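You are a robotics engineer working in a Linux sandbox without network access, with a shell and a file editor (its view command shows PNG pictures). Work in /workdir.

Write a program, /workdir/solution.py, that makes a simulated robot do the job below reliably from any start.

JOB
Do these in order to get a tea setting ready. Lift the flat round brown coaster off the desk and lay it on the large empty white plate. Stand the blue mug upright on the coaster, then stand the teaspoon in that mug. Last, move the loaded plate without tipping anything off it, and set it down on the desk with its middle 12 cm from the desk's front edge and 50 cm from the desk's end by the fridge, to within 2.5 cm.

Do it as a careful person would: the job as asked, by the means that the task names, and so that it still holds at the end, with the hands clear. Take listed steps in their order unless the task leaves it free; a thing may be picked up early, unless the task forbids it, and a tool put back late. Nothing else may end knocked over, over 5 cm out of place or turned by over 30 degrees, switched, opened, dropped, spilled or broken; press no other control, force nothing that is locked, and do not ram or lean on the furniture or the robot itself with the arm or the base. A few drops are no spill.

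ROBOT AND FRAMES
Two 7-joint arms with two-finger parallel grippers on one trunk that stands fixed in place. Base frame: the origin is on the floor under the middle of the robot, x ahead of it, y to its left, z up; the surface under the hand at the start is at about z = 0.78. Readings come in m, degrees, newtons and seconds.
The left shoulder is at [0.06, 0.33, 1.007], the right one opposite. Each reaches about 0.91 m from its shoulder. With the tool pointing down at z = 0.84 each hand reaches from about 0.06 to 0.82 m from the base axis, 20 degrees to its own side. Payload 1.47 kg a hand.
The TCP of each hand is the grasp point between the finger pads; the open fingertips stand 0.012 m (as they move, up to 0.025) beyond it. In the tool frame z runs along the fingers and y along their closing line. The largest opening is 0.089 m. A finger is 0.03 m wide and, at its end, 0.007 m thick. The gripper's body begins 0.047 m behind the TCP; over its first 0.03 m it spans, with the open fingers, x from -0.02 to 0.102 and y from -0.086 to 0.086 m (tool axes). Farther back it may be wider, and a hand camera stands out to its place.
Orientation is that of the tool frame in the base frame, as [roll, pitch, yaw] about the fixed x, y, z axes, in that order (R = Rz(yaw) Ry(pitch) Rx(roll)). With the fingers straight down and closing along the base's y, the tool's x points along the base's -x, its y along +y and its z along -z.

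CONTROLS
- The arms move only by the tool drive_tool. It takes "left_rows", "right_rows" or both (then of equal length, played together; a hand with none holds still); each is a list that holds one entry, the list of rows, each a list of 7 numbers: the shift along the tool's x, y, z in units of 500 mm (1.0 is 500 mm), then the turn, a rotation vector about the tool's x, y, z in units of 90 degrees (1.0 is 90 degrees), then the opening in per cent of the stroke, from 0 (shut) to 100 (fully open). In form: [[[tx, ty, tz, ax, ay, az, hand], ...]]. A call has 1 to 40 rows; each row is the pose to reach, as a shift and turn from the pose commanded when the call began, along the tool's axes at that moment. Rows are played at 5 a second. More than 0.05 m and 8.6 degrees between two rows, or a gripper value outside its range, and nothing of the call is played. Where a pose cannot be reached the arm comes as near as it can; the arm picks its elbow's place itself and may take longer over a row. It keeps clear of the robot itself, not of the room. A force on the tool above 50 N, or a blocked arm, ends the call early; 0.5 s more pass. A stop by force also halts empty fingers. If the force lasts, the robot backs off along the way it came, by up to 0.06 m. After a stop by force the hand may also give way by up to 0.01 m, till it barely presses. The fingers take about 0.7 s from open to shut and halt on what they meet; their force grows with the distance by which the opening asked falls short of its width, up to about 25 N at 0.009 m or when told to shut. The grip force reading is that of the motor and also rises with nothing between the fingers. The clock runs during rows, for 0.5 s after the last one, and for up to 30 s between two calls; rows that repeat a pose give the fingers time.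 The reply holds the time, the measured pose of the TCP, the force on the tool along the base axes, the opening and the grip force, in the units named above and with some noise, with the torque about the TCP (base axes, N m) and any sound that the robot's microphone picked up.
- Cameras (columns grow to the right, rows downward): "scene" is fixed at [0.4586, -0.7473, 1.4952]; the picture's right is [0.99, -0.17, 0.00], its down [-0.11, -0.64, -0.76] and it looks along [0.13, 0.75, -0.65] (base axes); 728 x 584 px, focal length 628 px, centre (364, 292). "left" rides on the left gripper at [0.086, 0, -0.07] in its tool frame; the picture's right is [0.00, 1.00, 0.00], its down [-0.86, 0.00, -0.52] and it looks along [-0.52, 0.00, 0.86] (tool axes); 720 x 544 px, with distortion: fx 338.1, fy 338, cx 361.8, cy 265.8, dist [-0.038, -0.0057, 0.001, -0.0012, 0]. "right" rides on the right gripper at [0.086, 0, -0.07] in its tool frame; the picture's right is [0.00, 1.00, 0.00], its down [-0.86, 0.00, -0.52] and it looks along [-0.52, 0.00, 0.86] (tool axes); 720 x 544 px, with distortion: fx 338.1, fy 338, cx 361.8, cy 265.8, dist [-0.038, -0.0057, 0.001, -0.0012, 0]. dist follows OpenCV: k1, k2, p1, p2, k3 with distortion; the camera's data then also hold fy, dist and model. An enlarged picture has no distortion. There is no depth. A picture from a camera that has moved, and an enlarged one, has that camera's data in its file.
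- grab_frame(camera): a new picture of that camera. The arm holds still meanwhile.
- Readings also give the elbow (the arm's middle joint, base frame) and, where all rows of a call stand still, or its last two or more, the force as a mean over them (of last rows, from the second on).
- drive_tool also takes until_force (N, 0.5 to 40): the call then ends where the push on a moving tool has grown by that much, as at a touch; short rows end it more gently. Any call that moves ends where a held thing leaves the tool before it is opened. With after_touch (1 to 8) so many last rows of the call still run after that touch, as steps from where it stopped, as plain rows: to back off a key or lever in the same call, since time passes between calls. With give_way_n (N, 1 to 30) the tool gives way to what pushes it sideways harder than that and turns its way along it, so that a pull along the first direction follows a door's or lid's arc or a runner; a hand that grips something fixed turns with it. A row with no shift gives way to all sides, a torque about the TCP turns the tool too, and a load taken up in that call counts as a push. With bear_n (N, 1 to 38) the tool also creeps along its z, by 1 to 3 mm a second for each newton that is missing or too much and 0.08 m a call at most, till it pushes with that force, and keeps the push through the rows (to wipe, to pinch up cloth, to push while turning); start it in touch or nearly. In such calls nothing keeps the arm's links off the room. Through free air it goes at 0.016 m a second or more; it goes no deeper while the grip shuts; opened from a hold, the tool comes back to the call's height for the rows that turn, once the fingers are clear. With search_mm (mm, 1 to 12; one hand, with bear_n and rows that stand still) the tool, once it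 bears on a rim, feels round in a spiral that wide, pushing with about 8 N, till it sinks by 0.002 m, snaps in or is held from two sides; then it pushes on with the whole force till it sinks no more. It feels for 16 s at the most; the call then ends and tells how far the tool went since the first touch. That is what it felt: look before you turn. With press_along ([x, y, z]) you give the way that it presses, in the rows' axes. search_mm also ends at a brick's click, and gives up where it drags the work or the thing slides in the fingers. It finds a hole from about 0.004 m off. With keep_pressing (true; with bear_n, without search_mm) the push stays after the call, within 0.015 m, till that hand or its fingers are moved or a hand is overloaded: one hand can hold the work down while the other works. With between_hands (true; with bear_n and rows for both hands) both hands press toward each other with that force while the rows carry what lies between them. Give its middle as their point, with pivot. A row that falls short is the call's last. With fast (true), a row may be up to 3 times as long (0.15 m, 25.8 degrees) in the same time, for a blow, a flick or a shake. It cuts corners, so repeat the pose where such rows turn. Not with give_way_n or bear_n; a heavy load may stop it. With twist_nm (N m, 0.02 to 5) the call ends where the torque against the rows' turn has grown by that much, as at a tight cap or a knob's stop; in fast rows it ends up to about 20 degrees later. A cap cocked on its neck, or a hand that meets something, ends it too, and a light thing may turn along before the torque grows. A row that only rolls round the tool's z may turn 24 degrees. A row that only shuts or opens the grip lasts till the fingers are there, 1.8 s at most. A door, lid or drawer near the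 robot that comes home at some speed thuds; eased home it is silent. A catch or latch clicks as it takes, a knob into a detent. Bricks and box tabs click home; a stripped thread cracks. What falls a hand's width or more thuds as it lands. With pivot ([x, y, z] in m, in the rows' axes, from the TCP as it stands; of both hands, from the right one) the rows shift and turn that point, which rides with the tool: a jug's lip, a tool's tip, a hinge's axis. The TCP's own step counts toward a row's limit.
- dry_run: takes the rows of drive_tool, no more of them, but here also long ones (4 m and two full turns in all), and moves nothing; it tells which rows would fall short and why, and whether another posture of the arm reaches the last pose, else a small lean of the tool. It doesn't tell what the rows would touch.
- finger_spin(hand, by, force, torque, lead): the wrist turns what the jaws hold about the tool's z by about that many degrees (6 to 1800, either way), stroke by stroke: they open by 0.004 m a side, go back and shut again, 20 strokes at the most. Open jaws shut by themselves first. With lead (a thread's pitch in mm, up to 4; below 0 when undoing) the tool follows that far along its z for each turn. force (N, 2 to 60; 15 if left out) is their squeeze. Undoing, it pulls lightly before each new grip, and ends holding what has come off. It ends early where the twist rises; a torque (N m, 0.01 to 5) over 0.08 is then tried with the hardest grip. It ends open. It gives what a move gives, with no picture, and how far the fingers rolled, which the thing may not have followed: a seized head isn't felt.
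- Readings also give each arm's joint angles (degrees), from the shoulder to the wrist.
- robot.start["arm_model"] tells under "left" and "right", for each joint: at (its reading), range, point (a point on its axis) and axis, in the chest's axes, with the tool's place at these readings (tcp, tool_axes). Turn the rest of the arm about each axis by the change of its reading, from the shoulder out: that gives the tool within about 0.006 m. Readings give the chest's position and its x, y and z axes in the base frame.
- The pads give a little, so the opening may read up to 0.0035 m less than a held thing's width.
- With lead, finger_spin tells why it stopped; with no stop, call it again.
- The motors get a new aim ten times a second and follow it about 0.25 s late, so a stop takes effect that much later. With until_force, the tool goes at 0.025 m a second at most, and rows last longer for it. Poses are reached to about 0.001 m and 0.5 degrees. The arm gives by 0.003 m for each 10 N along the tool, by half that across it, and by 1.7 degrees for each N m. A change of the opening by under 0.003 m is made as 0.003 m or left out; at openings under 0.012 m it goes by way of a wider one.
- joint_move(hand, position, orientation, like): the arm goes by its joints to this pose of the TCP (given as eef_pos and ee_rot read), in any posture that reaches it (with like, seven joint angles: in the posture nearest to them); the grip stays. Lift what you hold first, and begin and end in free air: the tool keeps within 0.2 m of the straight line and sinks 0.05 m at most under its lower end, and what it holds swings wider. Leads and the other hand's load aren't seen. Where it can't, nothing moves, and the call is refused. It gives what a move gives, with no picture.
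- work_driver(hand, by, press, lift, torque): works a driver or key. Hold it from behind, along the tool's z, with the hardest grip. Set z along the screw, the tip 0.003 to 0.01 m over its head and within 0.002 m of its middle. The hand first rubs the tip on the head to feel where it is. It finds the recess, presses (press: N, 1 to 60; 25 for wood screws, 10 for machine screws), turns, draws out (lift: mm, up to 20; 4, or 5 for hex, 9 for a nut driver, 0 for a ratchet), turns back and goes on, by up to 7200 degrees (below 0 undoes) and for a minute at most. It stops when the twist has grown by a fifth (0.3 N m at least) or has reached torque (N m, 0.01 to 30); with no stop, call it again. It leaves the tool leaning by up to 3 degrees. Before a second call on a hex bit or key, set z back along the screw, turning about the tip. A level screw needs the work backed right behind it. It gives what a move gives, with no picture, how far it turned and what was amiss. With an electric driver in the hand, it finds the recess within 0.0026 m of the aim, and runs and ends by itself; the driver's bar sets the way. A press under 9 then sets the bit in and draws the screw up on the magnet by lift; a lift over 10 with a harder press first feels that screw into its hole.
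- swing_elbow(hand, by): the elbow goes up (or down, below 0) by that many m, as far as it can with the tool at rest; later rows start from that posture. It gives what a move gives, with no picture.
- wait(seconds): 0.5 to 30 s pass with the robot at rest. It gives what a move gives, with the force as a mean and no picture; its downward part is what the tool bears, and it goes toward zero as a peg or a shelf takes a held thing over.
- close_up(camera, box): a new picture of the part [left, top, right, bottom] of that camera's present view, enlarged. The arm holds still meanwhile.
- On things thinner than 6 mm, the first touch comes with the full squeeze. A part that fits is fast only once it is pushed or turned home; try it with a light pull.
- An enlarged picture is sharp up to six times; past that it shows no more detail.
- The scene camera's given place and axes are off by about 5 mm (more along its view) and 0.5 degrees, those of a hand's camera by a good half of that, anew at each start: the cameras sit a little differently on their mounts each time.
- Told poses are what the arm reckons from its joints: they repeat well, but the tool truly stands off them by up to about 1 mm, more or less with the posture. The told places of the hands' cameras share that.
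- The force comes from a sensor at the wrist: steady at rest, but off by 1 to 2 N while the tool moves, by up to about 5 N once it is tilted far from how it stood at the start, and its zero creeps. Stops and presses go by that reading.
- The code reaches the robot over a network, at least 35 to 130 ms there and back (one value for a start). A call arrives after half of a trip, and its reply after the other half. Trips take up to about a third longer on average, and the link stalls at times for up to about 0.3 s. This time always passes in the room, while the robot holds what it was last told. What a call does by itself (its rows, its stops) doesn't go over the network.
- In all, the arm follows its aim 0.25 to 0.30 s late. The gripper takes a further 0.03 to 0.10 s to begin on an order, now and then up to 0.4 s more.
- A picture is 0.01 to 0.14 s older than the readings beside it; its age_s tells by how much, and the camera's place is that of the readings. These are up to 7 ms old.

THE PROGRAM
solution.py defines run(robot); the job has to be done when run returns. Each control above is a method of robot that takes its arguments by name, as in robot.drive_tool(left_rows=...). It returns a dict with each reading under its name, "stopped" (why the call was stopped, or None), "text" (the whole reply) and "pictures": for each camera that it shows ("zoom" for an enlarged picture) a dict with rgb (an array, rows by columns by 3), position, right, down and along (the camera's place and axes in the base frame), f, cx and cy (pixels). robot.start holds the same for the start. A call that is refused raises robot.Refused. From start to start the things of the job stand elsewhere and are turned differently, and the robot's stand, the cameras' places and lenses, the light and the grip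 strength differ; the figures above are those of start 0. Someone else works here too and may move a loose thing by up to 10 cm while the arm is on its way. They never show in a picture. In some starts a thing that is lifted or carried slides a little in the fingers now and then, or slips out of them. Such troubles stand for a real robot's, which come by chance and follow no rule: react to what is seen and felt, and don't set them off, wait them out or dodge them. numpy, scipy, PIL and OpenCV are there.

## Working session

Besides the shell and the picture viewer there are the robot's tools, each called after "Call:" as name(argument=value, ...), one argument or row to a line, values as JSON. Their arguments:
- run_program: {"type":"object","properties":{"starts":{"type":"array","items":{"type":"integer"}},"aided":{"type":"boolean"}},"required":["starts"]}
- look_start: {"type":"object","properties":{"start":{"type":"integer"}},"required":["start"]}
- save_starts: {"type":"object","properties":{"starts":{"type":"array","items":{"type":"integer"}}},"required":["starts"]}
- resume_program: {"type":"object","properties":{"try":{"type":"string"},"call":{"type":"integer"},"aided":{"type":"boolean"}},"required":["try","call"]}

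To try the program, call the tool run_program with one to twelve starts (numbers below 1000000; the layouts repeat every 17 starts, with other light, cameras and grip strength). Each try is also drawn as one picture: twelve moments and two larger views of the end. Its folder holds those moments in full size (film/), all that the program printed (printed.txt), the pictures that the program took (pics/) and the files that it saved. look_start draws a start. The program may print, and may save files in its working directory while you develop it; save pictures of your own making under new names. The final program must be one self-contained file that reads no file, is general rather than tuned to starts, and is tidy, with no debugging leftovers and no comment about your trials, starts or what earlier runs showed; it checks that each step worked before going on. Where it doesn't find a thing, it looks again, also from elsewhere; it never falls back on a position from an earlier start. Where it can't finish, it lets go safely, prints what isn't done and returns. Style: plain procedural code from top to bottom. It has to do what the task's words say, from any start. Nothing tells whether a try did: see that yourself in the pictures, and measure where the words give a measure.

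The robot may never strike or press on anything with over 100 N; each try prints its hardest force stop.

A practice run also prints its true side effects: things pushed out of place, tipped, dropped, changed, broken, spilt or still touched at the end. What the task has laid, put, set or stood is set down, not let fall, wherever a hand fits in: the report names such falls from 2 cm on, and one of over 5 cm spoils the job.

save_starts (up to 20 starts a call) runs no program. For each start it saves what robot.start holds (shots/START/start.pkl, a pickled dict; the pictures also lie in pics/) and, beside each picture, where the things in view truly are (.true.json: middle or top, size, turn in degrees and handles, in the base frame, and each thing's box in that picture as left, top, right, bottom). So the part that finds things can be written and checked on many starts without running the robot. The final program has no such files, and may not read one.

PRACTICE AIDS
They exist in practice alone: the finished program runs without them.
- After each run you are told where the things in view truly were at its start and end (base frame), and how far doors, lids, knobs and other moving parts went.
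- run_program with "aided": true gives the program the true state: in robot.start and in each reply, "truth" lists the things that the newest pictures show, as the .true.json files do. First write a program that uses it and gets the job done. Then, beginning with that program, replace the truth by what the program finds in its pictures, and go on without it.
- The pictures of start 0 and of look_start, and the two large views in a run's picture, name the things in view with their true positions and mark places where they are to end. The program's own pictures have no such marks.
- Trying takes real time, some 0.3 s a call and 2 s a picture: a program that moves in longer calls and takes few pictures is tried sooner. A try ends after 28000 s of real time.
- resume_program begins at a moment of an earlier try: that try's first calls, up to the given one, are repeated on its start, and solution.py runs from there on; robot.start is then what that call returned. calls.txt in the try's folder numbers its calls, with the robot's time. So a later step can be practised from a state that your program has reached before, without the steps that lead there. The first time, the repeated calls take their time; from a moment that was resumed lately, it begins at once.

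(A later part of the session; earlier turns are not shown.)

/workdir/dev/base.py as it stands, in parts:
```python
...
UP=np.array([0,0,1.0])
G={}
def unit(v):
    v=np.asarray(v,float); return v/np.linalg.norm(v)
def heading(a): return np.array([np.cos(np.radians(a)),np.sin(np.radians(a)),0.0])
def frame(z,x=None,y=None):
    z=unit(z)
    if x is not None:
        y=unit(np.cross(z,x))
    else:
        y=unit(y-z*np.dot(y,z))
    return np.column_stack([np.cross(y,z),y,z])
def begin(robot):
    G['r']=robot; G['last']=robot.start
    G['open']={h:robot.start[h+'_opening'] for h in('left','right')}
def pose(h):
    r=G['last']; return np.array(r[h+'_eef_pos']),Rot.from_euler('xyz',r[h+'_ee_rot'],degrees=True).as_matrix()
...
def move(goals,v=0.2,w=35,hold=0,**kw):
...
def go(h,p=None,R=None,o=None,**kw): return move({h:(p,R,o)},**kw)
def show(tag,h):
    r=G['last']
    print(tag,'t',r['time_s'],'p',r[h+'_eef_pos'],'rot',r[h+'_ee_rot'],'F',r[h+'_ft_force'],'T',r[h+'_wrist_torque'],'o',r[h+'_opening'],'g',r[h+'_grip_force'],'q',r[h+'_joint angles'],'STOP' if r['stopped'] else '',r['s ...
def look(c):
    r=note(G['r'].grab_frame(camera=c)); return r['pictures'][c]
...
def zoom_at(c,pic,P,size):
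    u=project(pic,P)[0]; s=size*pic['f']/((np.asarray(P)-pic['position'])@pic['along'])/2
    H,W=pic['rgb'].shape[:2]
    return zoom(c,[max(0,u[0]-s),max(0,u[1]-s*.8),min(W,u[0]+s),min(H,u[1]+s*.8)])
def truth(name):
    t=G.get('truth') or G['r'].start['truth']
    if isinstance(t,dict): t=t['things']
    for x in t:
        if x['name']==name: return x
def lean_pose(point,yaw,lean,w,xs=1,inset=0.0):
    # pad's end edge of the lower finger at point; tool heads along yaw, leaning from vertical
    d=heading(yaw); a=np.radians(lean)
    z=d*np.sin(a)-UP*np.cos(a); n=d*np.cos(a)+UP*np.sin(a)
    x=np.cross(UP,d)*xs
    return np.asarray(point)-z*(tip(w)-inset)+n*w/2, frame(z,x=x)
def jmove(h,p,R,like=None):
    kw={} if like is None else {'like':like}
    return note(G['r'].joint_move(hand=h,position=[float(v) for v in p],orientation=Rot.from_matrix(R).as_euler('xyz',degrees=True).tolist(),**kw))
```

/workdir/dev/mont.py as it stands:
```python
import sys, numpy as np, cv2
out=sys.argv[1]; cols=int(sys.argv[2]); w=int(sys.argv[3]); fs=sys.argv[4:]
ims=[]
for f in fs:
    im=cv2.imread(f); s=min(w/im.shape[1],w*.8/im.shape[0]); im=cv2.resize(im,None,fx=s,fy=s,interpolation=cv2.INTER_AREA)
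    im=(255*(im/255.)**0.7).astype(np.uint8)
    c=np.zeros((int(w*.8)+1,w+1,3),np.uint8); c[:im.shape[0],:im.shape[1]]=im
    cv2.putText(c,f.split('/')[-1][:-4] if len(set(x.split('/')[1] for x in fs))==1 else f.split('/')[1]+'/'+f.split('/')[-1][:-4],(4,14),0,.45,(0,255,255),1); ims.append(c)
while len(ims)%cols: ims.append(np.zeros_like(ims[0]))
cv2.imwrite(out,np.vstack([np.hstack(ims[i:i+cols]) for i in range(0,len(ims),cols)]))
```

```bash
cd /workdir; head -c 2200 runs/003_start0/printed.txt; python3 dev/mont.py dev/m.png 4 480 $(ls runs/003_start0/pics/*.png | grep -v /000_ | head -12)
```

```text
jm t 4.8 p [0.5028, 0.3233, 0.9484] rot [151.7, 0.1, -10.1] F [-0.2, -0.4, -0.1] T [0.03, -0.07, -0.01] o 0.0888 g 0.1 q [-1.1, 3.5, -11.0, 117.6, 28.0, 72.7, -34.0]  
jm t 9.2 p [0.4611, 0.0855, 0.9475] rot [-151.9, 0.1, -9.8] F [-0.4, 0.2, 0.2] T [-0.03, -0.05, -0.04] o 0.0888 g 0.1 q [55.3, 9.0, -13.9, 117.4, 34.0, 35.9, 27.1]  
time_s: 9.2
left_eef_pos: [0.5028, 0.3231, 0.9484]
left_ee_rot: [151.8, 0.0, -10.3]
left_ft_force: [-0.3, -0.2, -0.1]
left_wrist_torque: [0.01, -0.07, -0.02]
left_opening: 0.0888
left_grip_force: 0.0
left_joint angles: [-1.1, 3.5, -10.9, 117.6, 27.9, 72.6, -34.1]
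left_elbow: [0.1291, 0.341, 1.2961]
right_eef_pos: [0.4611, 0.0855, 0.9475]
right_ee_rot: [-151.9, 0.1, -9.8]
right_ft_force: [-0.4, 0.2, 0.2]
right_wrist_torque: [-0.03, -0.05, -0.04]
right_opening: 0.0888
right_grip_force: 0.1
right_joint angles: [55.3, 9.0, -13.9, 117.4, 34.0, 35.9, 27.1]
right_elbow: [0.125, -0.258, 1.288]
chest position: [-0.0, -0.0001, 1.0069]
chest axes: [[1.0, 0.0, 0.0], [0.0, 1.0, 0.0], [0.0, 0.0, 1.0]]
low t 10.9 p [0.4932, 0.2658, 0.8217] rot [152.1, -0.1, -9.7] F [-0.5, 0.0, -0.1] T [-0.01, -0.09, 0.01] o 0.0249 g 0.1 q [2.9, 12.3, -5.8, 129.2, 37.4, 51.5, -39.6]  
low t 10.9 p [0.4713, 0.1415, 0.8226] rot [-152.0, -0.3, -10.1] F [-0.4, 0.1, 0.3] T [-0.02, -0.06, -0.04] o 0.0249 g 0.0 q [52.8, 29.2, -5.6, 110.0, 46.9, 23.1, 17.7]  
touch t 13.2 p [0.4934, 0.2661, 0.8106] rot [152.2, -0.1, -9.6] F [-0.4, -0.3, 0.9] T [0.04, -0.04, -0.02] o 0.0249 g 0.1 q [2.8, 13.8, -5.5, 129.3, 38.4, 50.2, -40.8] STOP stopped in row 8 (left hand): the force on the tool changed by as much as was asked; the commanded pose now lies on the row's line, as far along as the tool got
touch t 15.5 p [0.471, 0.1412, 0.8108] rot [-152.0, -0.2, -10.1] F [-0.2, 0.3, 0.5] T [-0.04, -0.03, -0.04] o 0.0249 g 0.0 q [51.9, 30.6, -4.4, 109.8, 48.3, 21.9, 16.1] STOP stopped in row 9 (right hand): the force on the tool changed by as much as was asked; the commanded pose now lies on the row's line, as far along as the tool got
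{'left': np.float64(0.002762054584010243), 'right': np.float64(0.002962054584010221)}
near t 17.4 p [0.4908, 0.2557, 0.811] rot [151.7, -0.1, -10.1] F [-0.1, 0.0
```

View /workdir/dev/m.png

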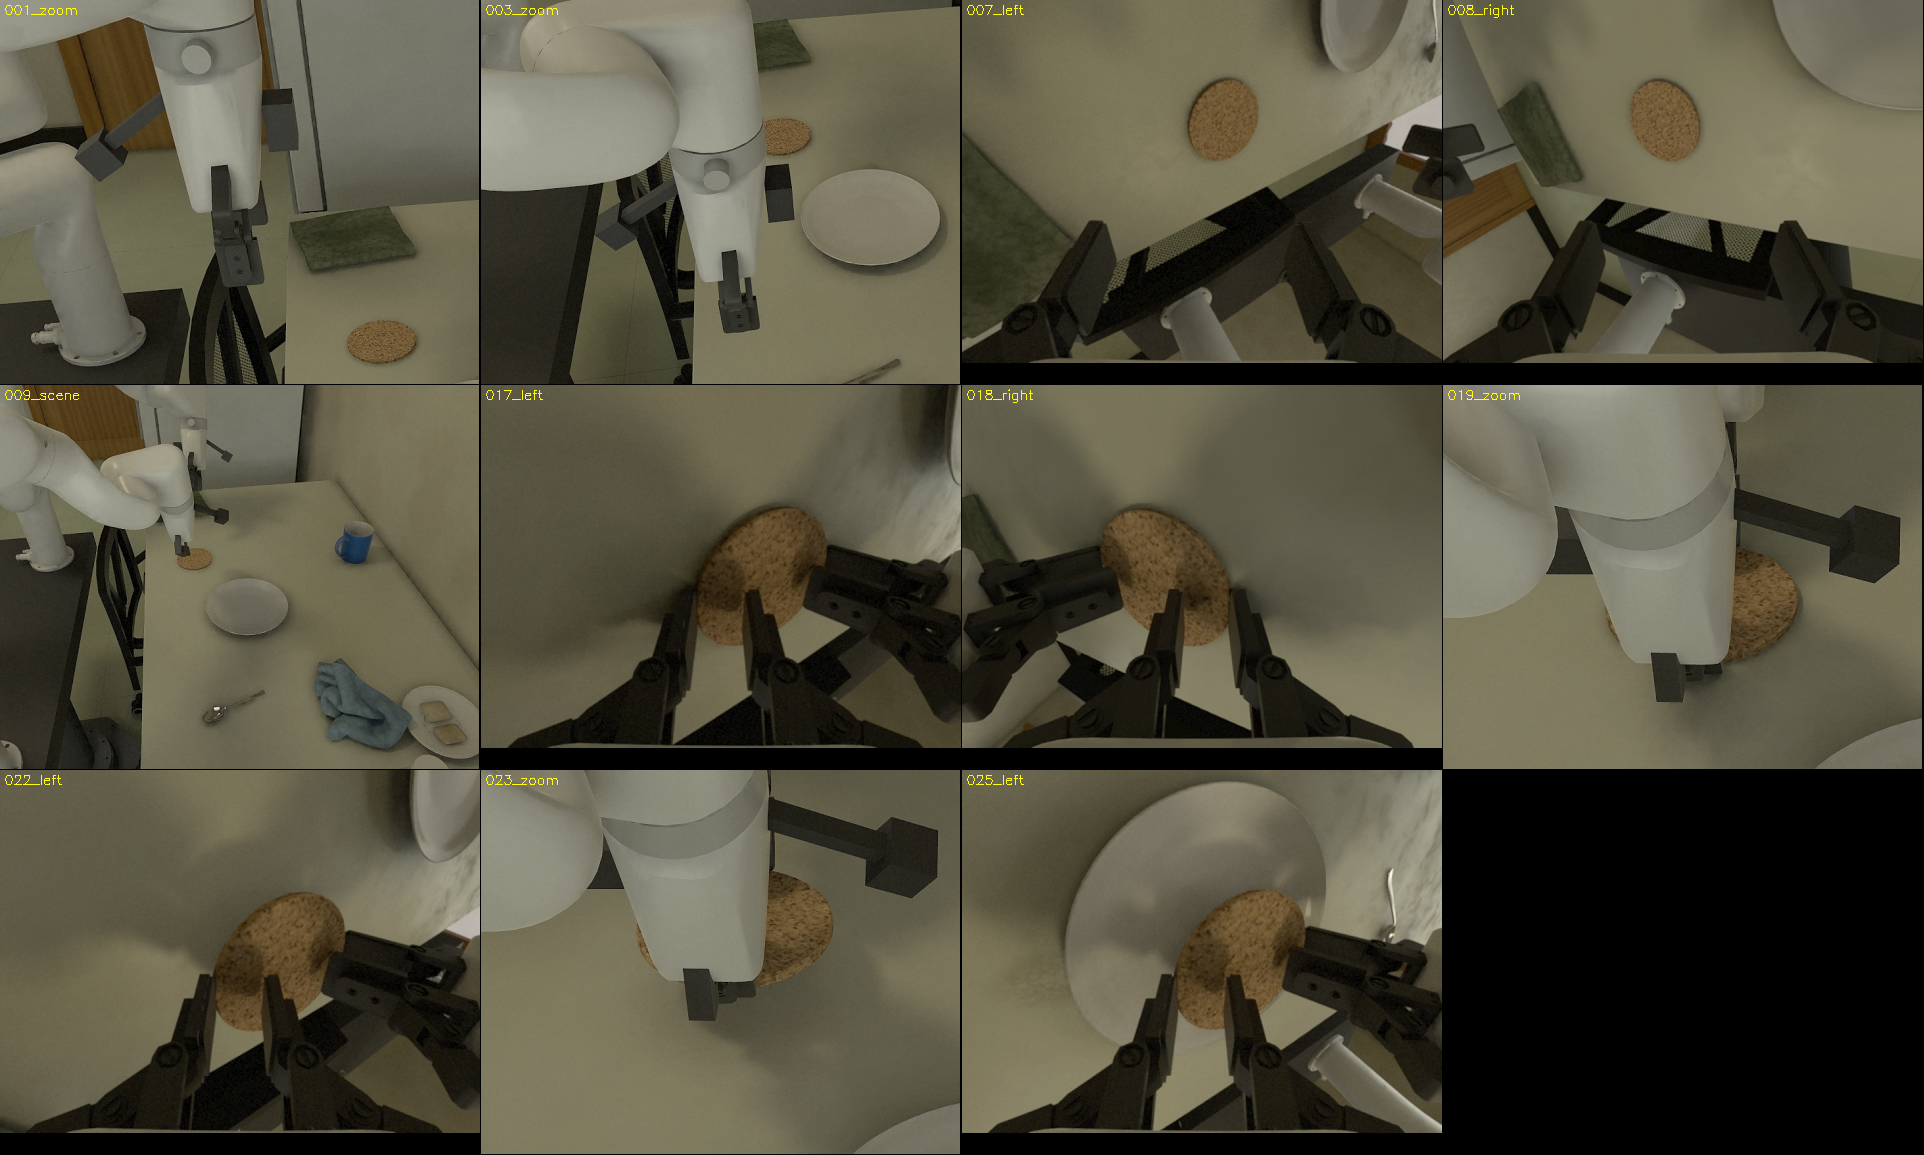

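```bash
cd /workdir; cat >> dev/base.py <<'E'
def fk(h,q):
    m=G['model'][h]; R=np.eye(3); t=np.zeros(3); ax=[]; pt=[]
    for a,p,d in zip(m['axis'],m['point'],np.radians(q-m['at'])):
        ax.append(R@a); pt.append(R@p+t)
        Ri=cv2.Rodrigues(a*d)[0]; t=t+R@(p-Ri@p); R=R@Ri
    return R@m['tcp']+t,R@m['R'],np.array(ax),np.array(pt)
def load_model(start):
    C=np.array(start['chest axes']).T; c=np.array(start['chest position']); G['model']={}
    for h in('left','right'):
        m=start['arm_model'][h]; U,_,V=np.linalg.svd(C@np.array(m['tool_axes']).T)
        G['model'][h]=dict(at=np.array(m['at']),range=np.array(m['range']),axis=[unit(C@a) for a in m['axis']],point=[C@p+c for p in m['point']],tcp=C@m['tcp']+c,R=U@V)
def ik(h,p,R,q,n=40):
    m=G['model'][h]; q=np.array(q,float); lo,hi=m['range'].T
    for i in range(n):
        p1,R1,ax,pt=fk(h,q)
        e=np.r_[p-p1,0.25*cv2.Rodrigues(R@R1.T)[0].ravel()]
        err=np.linalg.norm(e)
        if err<3e-4: break
        J=np.vstack([np.cross(ax,p1-pt).T,0.25*ax.T])
        dq=np.degrees(J.T@np.linalg.solve(J@J.T+4e-4*np.eye(6),e))
        q=np.clip(q+dq*min(1,20/np.abs(dq).max()),lo+2,hi-2)
    return q,err
def margin(h,p,R):
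    S=G['model'][h]['point'][0]; v=p-0.2468*R[:,2]-S; a=v@R[:,2]; b=np.linalg.norm(v-a*R[:,2])
    return 0.6488-np.hypot(a,b-0.076)
E
cat > dev/t1.py <<'E'
exec(open('dev/base.py').read())
import pickle,json
s=pickle.load(open('shots/0/start.pkl','rb')); load_model(s)
pt=np.array(G['model']['left']['point']); print(np.linalg.norm(np.diff(pt,axis=0),axis=1), np.linalg.norm(pt[3]-pt[0]))
print(fk('left',np.array([2.8, 13.8, -5.5, 129.3, 38.4, 50.2, -40.8]))[0],[0.4934, 0.2661, 0.8106])
for i in range(17):
    T={}
    for cam in ['scene','left','right']:
        for t in json.load(open(f'shots/{i}/pics/000_{cam}.true.json'))['things']: T[t['name']]=t
    m=np.array(T['mug']['centre'])-0.019*heading(T['mug']['yaw']); m[2]=0.875
    S=G['model']['left']['point'][0]; yaw=np.degrees(np.arctan2(m[1]-S[1],m[0]-S[0]))
    out=[]
    for tilt in (0,15,30,45,52,60):
        z=heading(yaw)*np.sin(np.radians(tilt))-UP*np.cos(np.radians(tilt))
        out.append(margin('left',m-0.01*z,frame(z,x=heading(yaw)+UP)))
    pl=np.array(T['side plate']['centre']); o2=[]
    for sp in (90,80,70,60):
        best=-1
        for mid in range(-40,41,5):
            mm=min(margin(h,*lean_pose([*(pl-0.082*heading(mid+sg*sp))[:2],0.786],mid+sg*sp,62,0.01)) for h,sg in(('left',-1),('right',1)))
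            if mm>best: best,bm=mm,mid
        o2+= [round(best,3),bm]
    o3=[]
    for c in (np.array(T['coaster']['centre']),pl):
        best=-1
        for mid in range(-70,71,5):
            mm=min(margin(h,*lean_pose([*(c-0.05*heading(mid+sg*90))[:2],0.786],mid+sg*90,28,0.025)) for h,sg in(('left',-1),('right',1)))
            if mm>best: best,bm=mm,mid
        o3+=[round(best,3),bm]
    print(i,m[:2],np.round(out,3),pl[:2],*o2,'|',*o3)
E
python3 dev/t1.py
```

```text
[0.     0.293  0.0525 0.3512 0.     0.1232] 0.29764075696226877
[0.4936 0.2659 0.8107] [0.4934, 0.2661, 0.8106]
0 [0.9349 0.1435] [-0.179 -0.112 -0.053 -0.01   0.003  0.011] [ 0.594 -0.025] 0.182 0 0.232 0 0.276 0 0.308 0 | 0.201 -35 0.158 5
1 [0.7424 0.0678] [-0.018  0.05   0.11   0.153  0.166  0.173] [0.526 0.059] 0.243 0 0.291 0 0.329 0 0.358 -5 | 0.03 -35 0.219 -5
2 [0.895  0.3108] [-0.121 -0.053  0.006  0.049  0.062  0.07 ] [0.486 0.008] 0.288 0 0.338 0 0.38 0 0.408 0 | 0.155 -35 0.264 0
3 [0.8055 0.1603] [-0.051  0.017  0.076  0.12   0.132  0.14 ] [ 0.585 -0.082] 0.182 0 0.229 0 0.268 0 0.3 5 | 0.202 -30 0.164 10
4 [0.7352 0.2137] [0.027 0.095 0.155 0.199 0.212 0.219] [ 0.428 -0.131] 0.313 0 0.353 5 0.374 5 0.374 20 | 0.106 -40 0.282 20
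5 [0.8206 0.1981] [-0.058  0.009  0.069  0.112  0.125  0.133] [ 0.576 -0.081] 0.191 0 0.238 0 0.277 5 0.308 5 | 0.126 -25 0.173 10
6 [0.7759 0.2103] [-0.013  0.055  0.115  0.158  0.171  0.178] [ 0.608 -0.02 ] 0.168 0 0.219 0 0.263 0 0.297 0 | 0.151 -35 0.146 0
7 [0.934 0.156] [-0.176 -0.109 -0.05  -0.007  0.006  0.014] [ 0.795 -0.017] -0.016 0 0.036 0 0.083 0 0.122 0 | 0.059 -15 -0.033 0
8 [0.9458 0.2649] [-0.173 -0.106 -0.047 -0.004  0.009  0.017] [ 0.622 -0.034] 0.153 0 0.204 0 0.247 0 0.28 0 | 0.229 -30 0.133 5
9 [0.7433 0.126 ] [-0.     0.068  0.127  0.171  0.184  0.191] [ 0.536 -0.048] 0.235 0 0.284 0 0.324 0 0.356 5 | 0.026 -40 0.215 5
10 [0.8391 0.0861] [-0.102 -0.034  0.025  0.068  0.081  0.089] [ 0.519 -0.07 ] 0.248 0 0.294 0 0.333 5 0.357 5 | 0.198 -35 0.227 10
11 [0.6537 0.36  ] [0.116 0.184 0.245 0.29  0.302 0.308] [0.676 0.11 ] 0.088 0 0.136 0 0.176 -5 0.212 -5 | 0.282 -15 0.073 -10
12 [0.646  0.2733] [0.121 0.19  0.251 0.295 0.308 0.313] [ 0.736 -0.041] 0.04 0 0.092 0 0.137 0 0.172 0 | 0.304 -10 0.023 5
13 [0.5751 0.1963] [0.176 0.245 0.307 0.352 0.364 0.368] [ 0.706 -0.049] 0.069 0 0.12 0 0.164 0 0.198 0 | 0.319 0 0.054 5
14 [0.91  0.174] [-0.149 -0.082 -0.023  0.02   0.033  0.041] [ 0.571 -0.069] 0.198 0 0.246 0 0.285 0 0.318 5 | 0.193 -35 0.176 10
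15 [ 0.8463 -0.0112] [-0.142 -0.075 -0.016  0.027  0.04   0.048] [ 0.549 -0.159] 0.194 0 0.235 0 0.273 5 0.28 5 | 0.239 -25 0.173 20
16 [0.7396 0.0191] [-0.034  0.034  0.093  0.137  0.15   0.157] [ 0.544 -0.013] 0.231 0 0.282 0 0.325 0 0.357 0 | 0.124 -30 0.209 0
```

```bash
cd /workdir; cat > dev/e3.py <<'E'
def tilted(yaw,tilt):
    z=heading(yaw)*np.sin(np.radians(tilt))-UP*np.cos(np.radians(tilt))
    return frame(z,x=heading(yaw)+UP)
def T(n): 
    t=truth(n); print('   ',n,t and {k:t[k] for k in('centre','yaw','tilt','foot_top_z')})
def run(robot):
    begin(robot); load_model(robot.start)
    sc=robot.start['pictures']['scene']
    c=np.array(truth('coaster')['centre']); pl=np.array(truth('side plate')['centre'])
    m=np.array(truth('mug')['centre'])-0.019*heading(truth('mug')['yaw']); sp=truth('teaspoon')
    yaw=80; lean=28; w=0.025
    def pair(c,r,z,yaw=yaw,lean=lean,w=w):
        return {'left':(*lean_pose([*(c+heading(yaw)*r)[:2],z],yaw+180,lean,w,1),w),'right':(*lean_pose([*(c-heading(yaw)*r)[:2],z],yaw,lean,w,-1),w)}
    g=pair(c,0.12,0.92)
    for h in g: jmove(h,*g[h][:2],like=[20,0,0,100,0,90,0])
    move(pair(c,0.062,0.795)); move(pair(c,0.062,0.7835),v=0.02)
    move(pair(c,0.0465,0.7835),v=0.02,hold=2); show('sq','left')
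    move(pair(c,0.0445,0.82),v=0.03)
    move(pair(pl,0.0445,0.82),v=0.08)
    move(pair(pl,0.0445,0.785),v=0.015,until_force=3); show('down','left'); show('down','right')
    look('left'); T('coaster')
    move({h:(pose(h)[0]+heading(yaw)*s*0.008+UP*0.003,None,None) for h,s in(('left',1),('right',-1))},v=0.02)
    move(pair(pl,0.1,0.92)); look('left'); T('coaster'); T('side plate')
    go('right',[0.45,-0.35,1.0],tilted(0,0))
    h='left'; S=G['model'][h]['point'][0]; my=np.degrees(np.arctan2(m[1]-S[1],m[0]-S[0]))
    R=tilted(my,60); m[2]=0.875
    side=heading(my+90)
    p=m+side*0.034-heading(my)*0.012+UP*0.007
    print('margin',margin(h,p,R))
    go(h,p-heading(my)*0.1+UP*0.09,R,0.04); show('pre',h); look(h)
    r=go(h,p+UP*0.035,v=0.06,hold=1); show('above',h); print(p+UP*0.035,r['text'].split('\n')[-1]); look(h)
    r=go(h,p,v=0.03,hold=1); show('at',h); print(p,r['text'].split('\n')[-1]); look(h); T('mug')
    go(h,o=0,hold=2); show('shut',h); look(h); T('mug'); zoom_at('scene',sc,m,0.25)
    go(h,p+UP*0.03-heading(my)*0.01,v=0.03,hold=3); show('lift',h); look(h); T('mug'); zoom_at('scene',sc,m,0.25)
    my2=np.degrees(np.arctan2(pl[1]-S[1],pl[0]-S[0])); Q=Rot.from_euler('z',my2-my,degrees=True).as_matrix()
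    p2=np.array([pl[0],pl[1],0.875])+Q@(p-m)
    go(h,p2+UP*0.035,Q@R,v=0.1,hold=2); show('over',h); look(h); T('mug')
    go(h,p2,v=0.015,until_force=3); show('down',h); look(h); T('mug')
    go(h,o=0.03,hold=2); show('open',h)
    go(h,pose(h)[0]+UP*0.06,v=0.05); look(h); T('mug'); T('coaster')
    go(h,[0.5,0.35,1.02],tilted(0,30))
    h='right'; d=heading(sp['yaw']); p=np.array(sp['centre'])-d*0.052; R=frame(-UP,x=-d)
    jmove(h,[p[0],p[1],0.93],R,like=[20,0,0,100,0,90,0]); show('sp',h); look(h)
    go(h,[p[0],p[1],0.815],o=0.03); look(h)
    go(h,[p[0],p[1],0.79],v=0.01,until_force=3); show('touch',h)
    go(h,pose(h)[0]+UP*0.001); go(h,o=0,hold=2); show('shut',h); look(h); T('teaspoon')
    go(h,pose(h)[0]+UP*0.04,v=0.04); show('lift',h); look(h); T('teaspoon'); zoom_at('scene',sc,np.array(sp['centre'])+UP*.03,0.25)
    S=G['model'][h]['point'][0]; sy=np.degrees(np.arctan2(pl[1]-S[1],pl[0]-S[0]))
    R=tilted(sy,75); tipoff=-R[:,0]*0.122+R[:,2]*0.02
    p=np.array([pl[0],pl[1],0.905])-tipoff
    go(h,p-heading(sy)*0.1,R); show('turn',h); go(h,p); look(h); T('teaspoon'); zoom_at('scene',sc,pl+UP*.13,0.35)
    go(h,p-UP*0.08,v=0.05); go(h,p-UP*0.12,v=0.015,until_force=2); show('in',h); look(h); T('teaspoon'); zoom_at('scene',sc,pl+UP*.1,0.35)
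    go(h,o=0.04,hold=2); go(h,pose(h)[0]-R[:,2]*0.08,v=0.05); look(h); T('teaspoon'); T('mug')
    go(h,pose(h)[0]+UP*0.08)
    yaw=90
    move(pair(pl,0.15,0.9,90,62,0.03)); look('left'); look('right')
    move(pair(pl,0.115,0.80,90,62,0.03))
    for h in('left','right'):
        go(h,pose(h)[0]-UP*0.025,v=0.01,until_force=3); show('touch',h); print(pose(h)[0][2]-pair(pl,0.115,0.78,90,62,0.03)[h][0][2])
    look('left'); zoom_at('scene',sc,pl,0.45)
E
cat dev/base.py dev/e3.py > solution.py
```

```text
(no output)
```

Call:
run_program(
  starts=[0],
  aided=true,
)

```text
start 0: the program ran to its end; ended at 95 s after 64 calls; force stops 0; side effects: coaster was dragged, not carried; picture: runs/004_start0/film.png
truly, at the start (base frame, m): coaster middle [0.482, 0.204, 0.783], turned -38.0 degrees; side plate middle [0.594, -0.025, 0.79], turned 81.0 degrees; mug middle [0.917, 0.137, 0.827], turned -160.0 degrees; teaspoon middle [0.523, -0.289, 0.787], turned -159.0 degrees; desk top fridge end top [0.69, 0.21, 0.78], turned -90.0 degrees
truly, at the end (base frame, m): coaster middle [0.445, 0.247, 0.783], turned -37.0 degrees; side plate middle [0.594, -0.025, 0.79], turned 81.0 degrees; mug middle [0.573, -0.019, 0.834], turned 170.0 degrees; teaspoon middle [0.612, -0.014, 0.857], turned -152.0 degrees; desk top fridge end top [0.69, 0.21, 0.78], turned -90.0 degrees; wide desk drawer middle [0.552, 0.224, 0.67], slid to 0.0 (shut 0.0, open 0.34); blue rag middle [0.743, -0.321, 0.804], its own corners [[0.734, -0.284, 0.783], [0.684, -0.386, 0.783], [0.815, -0.365, 0.786], [0.717, -0.213, 0.783]], 31% lying open; top desk drawer middle [0.556, -0.369, 0.672], slid to 0.0 (shut 0.0, open 0.34); tea bag middle [0.9, -0.366, 0.791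], turned -90.0 degrees; saucer middle [0.9, -0.39, 0.79], turned -90.0 degrees; tea bag middle [0.902, -0.414, 0.79], turned -86.0 degrees; plum drink bottle middle [0.73, -0.55, 0.881], turned -82.0 degrees; chair seat middle [0.449, 0.282, 0.461], turned to 0.0 degrees (shut 0.0, open 360.0); green rag middle [0.453, 0.509, 0.787], its own corners [[0.347, 0.581, 0.783], [0.349, 0.566, 0.79], [0.526, 0.6, 0.79], [0.525, 0.603, 0.783]], 53% lying open; lid middle [0.73, -0.55, 0.978], turned -82.0 degrees
truly, parts that move: wide desk drawer slides from 0 (shut) to 340 (open) mm: 0 at the start, 0 to 0 on the way, 0 at the end; chair seat turns from 0 (shut) to 360 (open) degrees: 0 at the start, 0 to 0 on the way, 0 at the end; top desk drawer slides from 0 (shut) to 340 (open) mm: 0 at the start, 0 to 0 on the way, 0 at the end
2, -0.2701, 0.805] rot [-179.9, 0.0, 21.2] F [-0.2, 0.1, 0.3] T [-0.02, -0.02, -0.01] o 0.0297 g 0.1 q [4.1, 21.7, 2.7, 117.4, -1.4, 41.0, -13.6] STOP stopped in row 7 (right hand): the force on the tool changed by as much as was asked; the commanded pose now lies on the row's line, as far along as the tool got
shut t 65.0 p [0.5715, -0.2698, 0.8065] rot [180.0, -0.1, 21.2] F [1.0, -0.1, 2.2] T [-0.03, -0.03, -0.01] o 0.0084 g 25.2 q [4.1, 21.4, 2.7, 117.7, -1.4, 40.9, -13.6]  
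    teaspoon {'centre': [0.523, -0.289, 0.788], 'yaw': -159.0, 'tilt': 1, 'foot_top_z': [0.78, 0.797]}
lift t 66.8 p [0.5723, -0.2704, 0.8453] rot [-179.9, 0.0, 21.2] F [0.1, 0.3, -0.5] T [-0.03, -0.01, 0.0] o 0.0084 g 25.1 q [3.9, 17.3, 2.9, 116.1, -1.1, 46.6, -13.9]  
    teaspoon {'centre': [0.523, -0.289, 0.827], 'yaw': -159.0, 'tilt': 2, 'foot_top_z': [0.818, 0.836]}
turn t 70.3 p [0.5175, -0.0679, 1.0278] rot [179.5, -74.9, 30.0] F [-0.6, 2.0, -0.2] T [-0.01, -0.04, -0.3] o 0.0084 g 25.0 q [-9.4, -16.7, 39.6, 139.2, 171.4, 21.7, -162.0]  
    teaspoon {'centre': [0.608, -0.017, 0.974], 'yaw': -153.0, 'tilt': 73, 'foot_top_z': [0.905, 1.043]}
in t 79.3 p [0.6045, -0.0191, 0.9143] rot [179.7, -75.2, 29.7] F [-0.3, 1.8, 0.4] T [-0.02, 0.0, -0.26] o 0.0084 g 24.6 q [-72.9, -71.8, 99.9, 127.3, 168.4, 44.7, -101.7] STOP stopped in row 14 (right hand): the force on the tool changed by as much as was asked; the commanded pose now lies on the row's line, as far along as the tool got
    teaspoon {'centre': [0.607, -0.017, 0.859], 'yaw': -153.0, 'tilt': 73, 'foot_top_z': [0.791, 0.928]}
    teaspoon {'centre': [0.612, -0.014, 0.857], 'yaw': -152.0, 'tilt': 68, 'foot_top_z': [0.79, 0.925]}
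    mug {'centre': [0.573, -0.019, 0.834], 'yaw': 170.0, 'tilt': 0, 'foot_top_z': [0.786, 0.881]}
touch t 92.6 p [0.594, 0.105, 0.8167] rot [118.2, 0.2, 0.1] F [-0.5, -0.2, 0.5] T [0.04, -0.07, -0.03] o 0.0305 g 0.0 q [129.8, -66.9, -114.5, 112.0, 8.4, 32.5, -12.1] STOP stopped in row 6 (left hand): the force on the tool changed by as much as was asked; the commanded pose now lies on the row's line, as far along as the tool got
0.01187829786216743
touch t 94.4 p [0.5946, -0.155, 0.8173] rot [-118.0, -0.1, 0.0] F [-1.3, 0.5, 1.5] T [-0.15, -0.03, -0.15] o 0.0305 g 0.1 q [-139.4, -53.0, 125.5, 105.5, 97.9, 99.8, -52.4] STOP stopped in row 6 (right hand): the force on the tool changed by as much as was asked; the commanded pose now lies on the row's line, as far along as the tool got
0.012478297862167476
```

```bash
cd /workdir; head -n 32 runs/004_start0/printed.txt | cut -c1-330; python3 dev/mont.py dev/m.png 5 380 $(ls runs/004_start0/pics/*.png | grep -v /000_ | head -25)
```

```text
sq t 13.2 p [0.4897, 0.2502, 0.8117] rot [152.0, -0.2, -9.9] F [0.0, 1.6, 3.9] T [0.07, 0.01, -0.05] o 0.0255 g 0.0 q [2.8, 13.1, -3.3, 130.3, 38.9, 49.1, -39.6]  
down t 22.0 p [0.6013, 0.0192, 0.8174] rot [151.9, -0.1, -10.0] F [-0.2, -0.2, 0.0] T [0.02, -0.07, -0.01] o 0.0249 g 0.1 q [17.9, 36.5, 5.3, 95.2, 33.9, 47.4, -11.1] STOP stopped in row 12 (right hand): the force on the tool changed by as much as was asked; the commanded pose now lies on the row's line, as far along as the tool
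down t 22.0 p [0.5863, -0.0699, 0.8168] rot [-151.8, -0.2, -10.1] F [-0.4, 0.2, 0.3] T [-0.04, -0.06, -0.04] o 0.0249 g 0.0 q [31.4, 27.4, -11.7, 111.4, 52.2, 37.7, -9.5] STOP stopped in row 12 (right hand): the force on the tool changed by as much as was asked; the commanded pose now lies on the row's line, as far along as the 
    coaster {'centre': [0.445, 0.247, 0.783], 'yaw': -37.0, 'tilt': 0, 'foot_top_z': [0.78, 0.786]}
    coaster {'centre': [0.445, 0.247, 0.783], 'yaw': -37.0, 'tilt': 0, 'foot_top_z': [0.78, 0.786]}
    side plate {'centre': [0.594, -0.025, 0.79], 'yaw': 81.0, 'tilt': 0, 'foot_top_z': [0.78, 0.8]}
margin 0.013824480711275622
pre t 30.1 p [0.8335, 0.1972, 0.9737] rot [-179.7, -60.1, -12.4] F [0.1, 0.6, -0.1] T [-0.02, -0.05, -0.1] o 0.04 g 0.0 q [4.0, 39.8, 12.5, 90.6, 27.3, -11.5, -33.2]  
above t 33.7 p [0.9299, 0.1805, 0.9157] rot [-179.8, -59.9, -12.4] F [0.1, 0.1, 0.1] T [0.02, -0.02, -0.06] o 0.04 g 0.2 q [12.4, 69.0, -2.2, 47.7, 24.5, 3.7, -23.1]  
[0.9302 0.1793 0.917 ] chest axes: [[1.0, 0.0, 0.0], [0.0, 1.0, 0.0], [0.0, 0.0, 1.0]]
at t 35.7 p [0.9297, 0.1799, 0.8823] rot [-179.8, -60.0, -12.4] F [-0.1, 0.1, 0.1] T [0.02, -0.03, -0.04] o 0.04 g 0.0 q [11.8, 73.1, -0.4, 45.6, 24.0, 1.5, -24.0]  
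[0.9302 0.1793 0.882 ] chest axes: [[1.0, 0.0, 0.0], [0.0, 1.0, 0.0], [0.0, 0.0, 1.0]]
    mug {'centre': [0.917, 0.137, 0.827], 'yaw': -160.0, 'tilt': 0, 'foot_top_z': [0.78, 0.875]}
shut t 37.4 p [0.9298, 0.1797, 0.8835] rot [180.0, -59.9, -12.2] F [0.5, -0.6, 2.4] T [-0.03, 0.01, -0.03] o 0.0087 g 24.5 q [11.8, 73.1, -0.5, 45.4, 24.0, 1.7, -23.8]  
    mug {'centre': [0.911, 0.141, 0.828], 'yaw': -172.0, 'tilt': 2, 'foot_top_z': [0.779, 0.878]}
lift t 39.9 p [0.9207, 0.181, 0.9102] rot [-179.4, -59.9, -12.7] F [-0.1, 0.1, -3.1] T [0.12, -0.08, -0.05] o 0.0087 g 25.0 q [11.8, 66.1, 0.2, 53.8, 24.5, 0.2, -25.1]  
    mug {'centre': [0.902, 0.143, 0.853], 'yaw': -171.0, 'tilt': 2, 'foot_top_z': [0.804, 0.903]}
over t 44.8 p [0.6021, 0.0104, 0.9169] rot [179.6, -60.1, -33.2] F [0.0, 0.1, -2.9] T [0.11, -0.1, -0.07] o 0.0087 g 24.8 q [-7.8, 31.1, 45.7, 131.0, 17.6, -37.0, -33.1]  
    mug {'centre': [0.571, -0.018, 0.861], 'yaw': 167.0, 'tilt': 2, 'foot_top_z': [0.811, 0.91]}
down t 47.6 p [0.603, 0.0108, 0.8907] rot [179.6, -60.1, -33.2] F [-0.1, 0.0, -2.6] T [0.14, -0.08, -0.06] o 0.0087 g 24.6 q [-6.4, 35.9, 43.9, 130.3, 15.6, -40.5, -33.7] STOP stopped in row 11 (left hand): the force on the tool changed by as much as was asked; the commanded pose now lies on the row's line, as far along as the t
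    mug {'centre': [0.572, -0.018, 0.834], 'yaw': 167.0, 'tilt': 2, 'foot_top_z': [0.785, 0.884]}
open t 49.2 p [0.6028, 0.0099, 0.8908] rot [179.6, -60.1, -33.2] F [0.0, 0.2, 0.0] T [0.01, -0.04, -0.08] o 0.0305 g 0.1 q [-6.1, 35.9, 43.8, 130.2, 15.7, -40.5, -33.8]  
    mug {'centre': [0.573, -0.019, 0.834], 'yaw': 170.0, 'tilt': 0, 'foot_top_z': [0.786, 0.881]}
    coaster {'centre': [0.445, 0.247, 0.783], 'yaw': -37.0, 'tilt': 0, 'foot_top_z': [0.78, 0.786]}
sp t 57.8 p [0.5713, -0.2709, 0.9306] rot [-179.9, 0.0, 20.8] F [0.1, 0.1, -0.4] T [-0.02, 0.02, 0.01] o 0.0249 g 0.0 q [3.9, 10.4, 2.8, 110.3, -0.5, 59.3, -13.8]  
touch t 61.9 p [0.572, -0.2701, 0.805] rot [-179.9, 0.0, 21.2] F [-0.2, 0.1, 0.3] T [-0.02, -0.02, -0.01] o 0.0297 g 0.1 q [4.1, 21.7, 2.7, 117.4, -1.4, 41.0, -13.6] STOP stopped in row 7 (right hand): the force on the tool changed by as much as was asked; the commanded pose now lies on the row's line, as far along as the tool g
shut t 65.0 p [0.5715, -0.2698, 0.8065] rot [180.0, -0.1, 21.2] F [1.0, -0.1, 2.2] T [-0.03, -0.03, -0.01] o 0.0084 g 25.2 q [4.1, 21.4, 2.7, 117.7, -1.4, 40.9, -13.6]  
    teaspoon {'centre': [0.523, -0.289, 0.788], 'yaw': -159.0, 'tilt': 1, 'foot_top_z': [0.78, 0.797]}
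lift t 66.8 p [0.5723, -0.2704, 0.8453] rot [-179.9, 0.0, 21.2] F [0.1, 0.3, -0.5] T [-0.03, -0.01, 0.0] o 0.0084 g 25.1 q [3.9, 17.3, 2.9, 116.1, -1.1, 46.6, -13.9]  
    teaspoon {'centre': [0.523, -0.289, 0.827], 'yaw': -159.0, 'tilt': 2, 'foot_top_z': [0.818, 0.836]}
turn t 70.3 p [0.5175, -0.0679, 1.0278] rot [179.5, -74.9, 30.0] F [-0.6, 2.0, -0.2] T [-0.01, -0.04, -0.3] o 0.0084 g 25.0 q [-9.4, -16.7, 39.6, 139.2, 171.4, 21.7, -162.0]  
    teaspoon {'centre': [0.608, -0.017, 0.974], 'yaw': -153.0, 'tilt': 73, 'foot_top_z': [0.905, 1.043]}
```

View /workdir/dev/m.png

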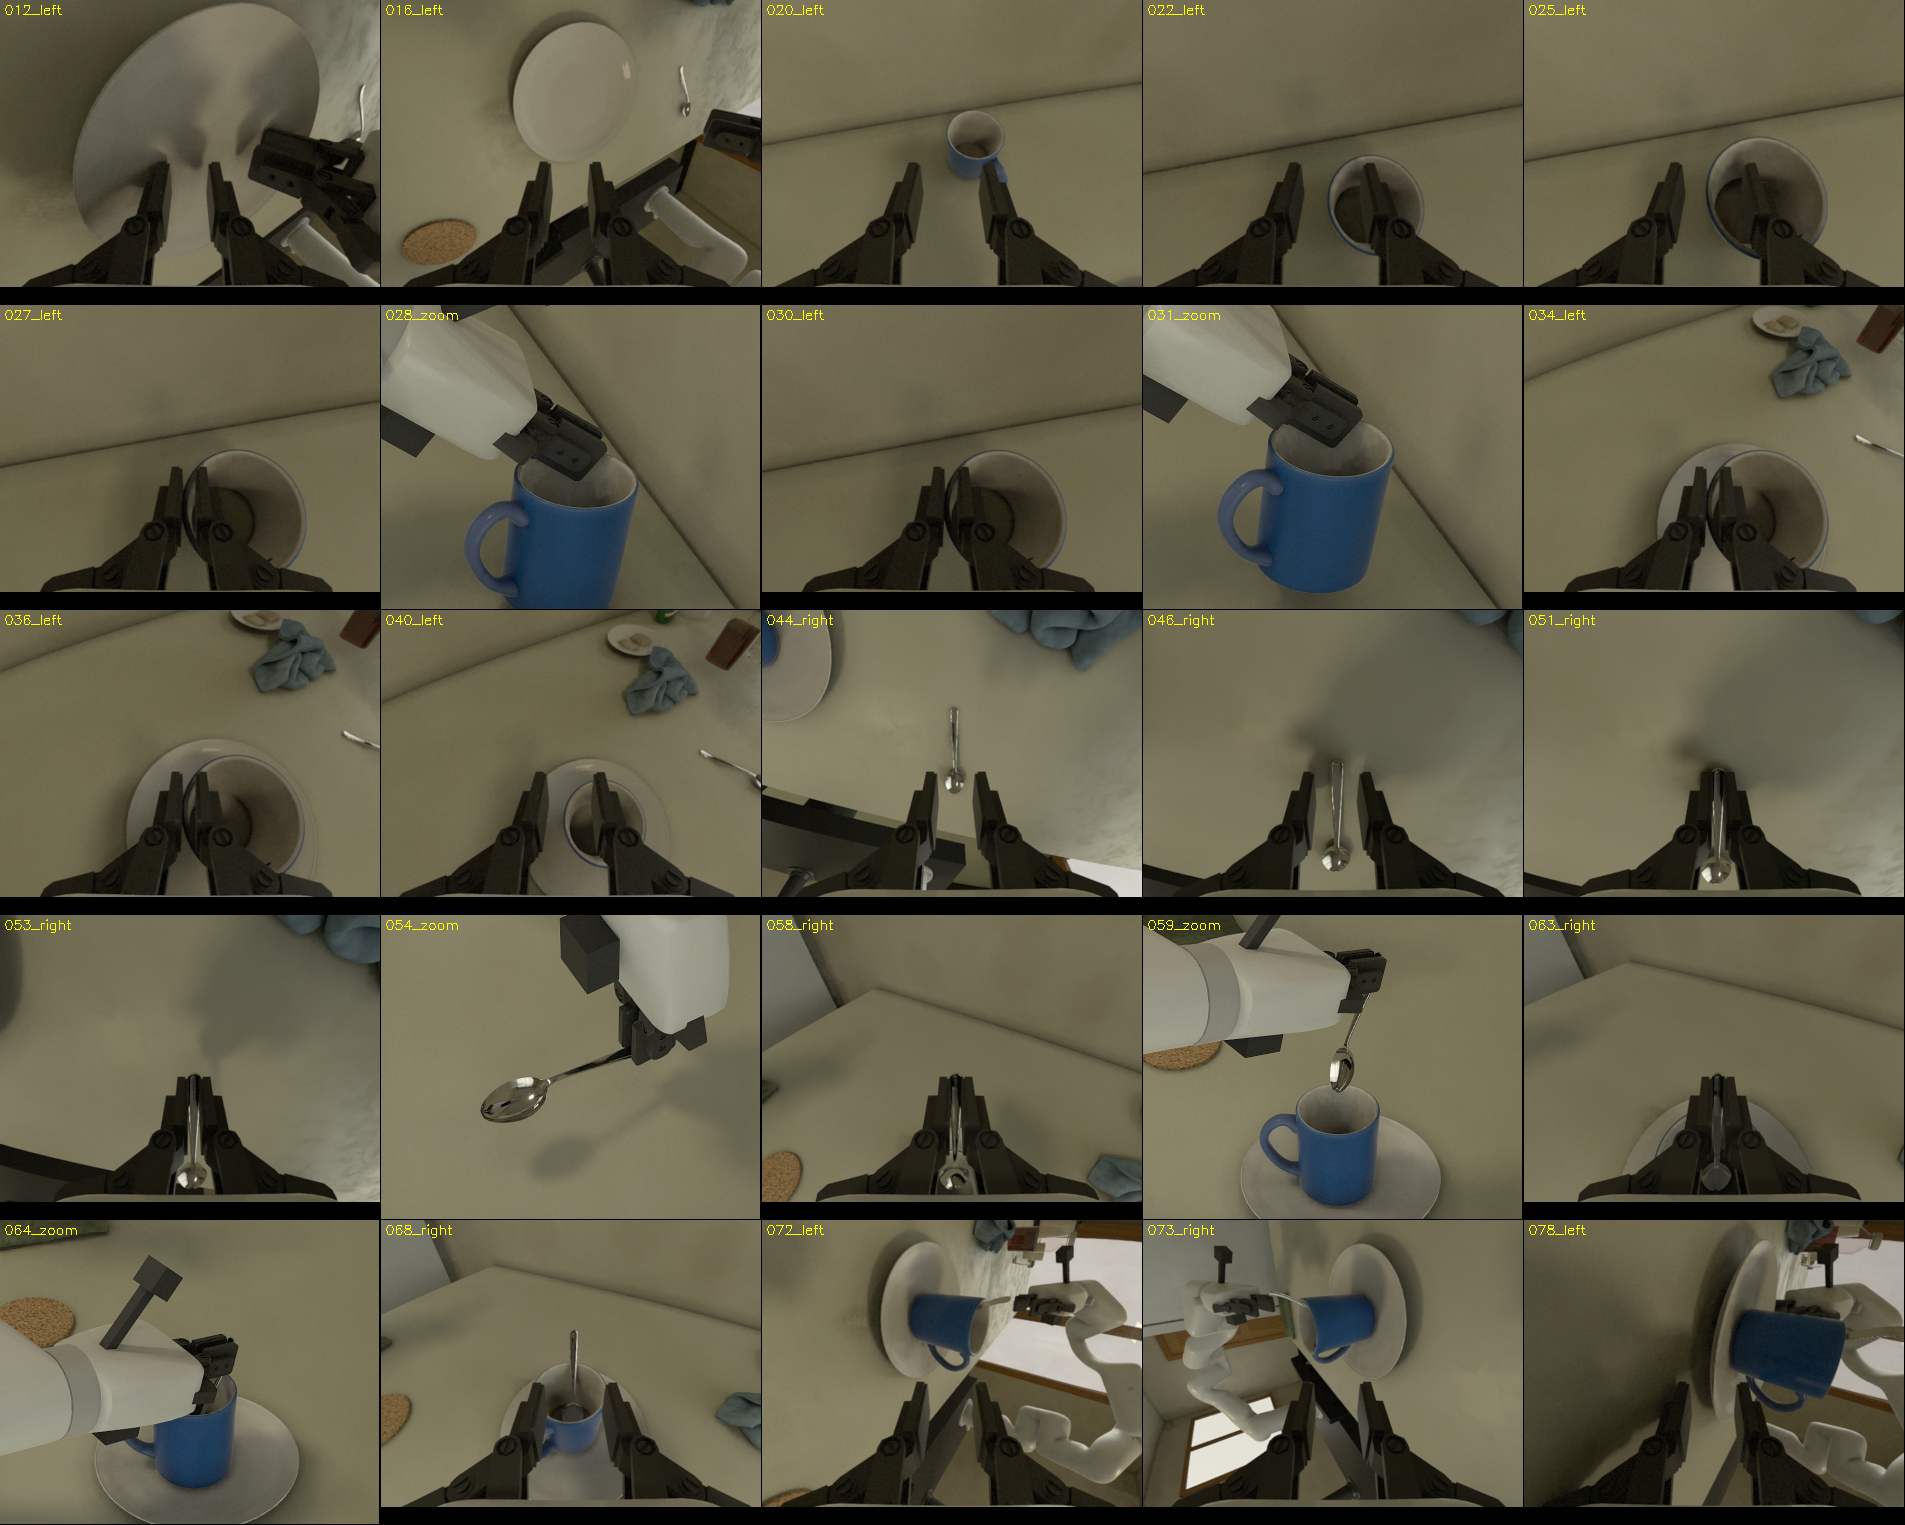

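```bash
cd /workdir; ls runs/004_start0/film; head -12 runs/004_start0/calls.txt; python3 dev/mont.py dev/m.png 3 560 $(ls runs/004_start0/film/*.* | head -3)
```

```text
00_0s.png
01_7s.png
02_19s.png
03_25s.png
04_36s.png
05_45s.png
06_58s.png
07_65s.png
08_76s.png
09_81s.png
10_94s.png
11_95s.png
1 2.9 s joint_move
2 7.0 s joint_move
3 9.1 s drive_tool
4 11.2 s drive_tool
5 13.2 s drive_tool
6 15.2 s drive_tool
7 18.9 s drive_tool
8 22.0 s drive_tool
9 22.0 s grab_frame
10 23.2 s drive_tool
11 24.7 s drive_tool
12 24.8 s grab_frame
```

View /workdir/dev/m.png

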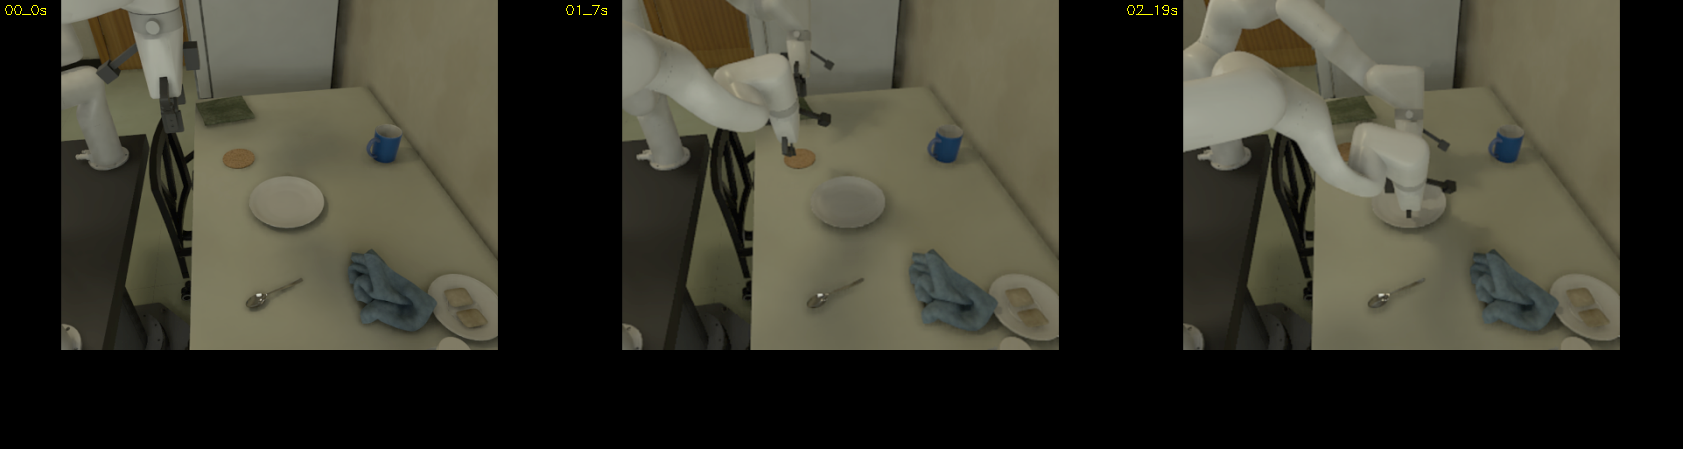

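```bash
cd /workdir; cat > dev/e4.py <<'E'
def T(n): 
    t=truth(n); print('   ',n,t and {k:t[k] for k in('centre','yaw','tilt','foot_top_z')})
def run(robot):
    begin(robot)
    c=np.array([0.482, 0.204, 0.783])
    yaw=80; lean=28; w=0.025
    def pair(c,r,z,yaw=yaw,lean=lean,w=w):
        return {'left':(*lean_pose([*(c+heading(yaw)*r)[:2],z],yaw+180,lean,w,1),w),'right':(*lean_pose([*(c-heading(yaw)*r)[:2],z],yaw,lean,w,-1),w)}
    look('left'); T('coaster')
    move(pair(c,0.062,0.7835),v=0.02); look('left'); T('coaster'); show('a','left'); show('a','right')
    move(pair(c,0.0465,0.7835),v=0.02,hold=2); show('sq','left'); show('a','right'); look('left'); T('coaster')
    move(pair(c,0.0445,0.82),v=0.03); look('left'); T('coaster')
E
cat dev/base.py dev/e4.py > solution.py
```

```text
(no output)
```

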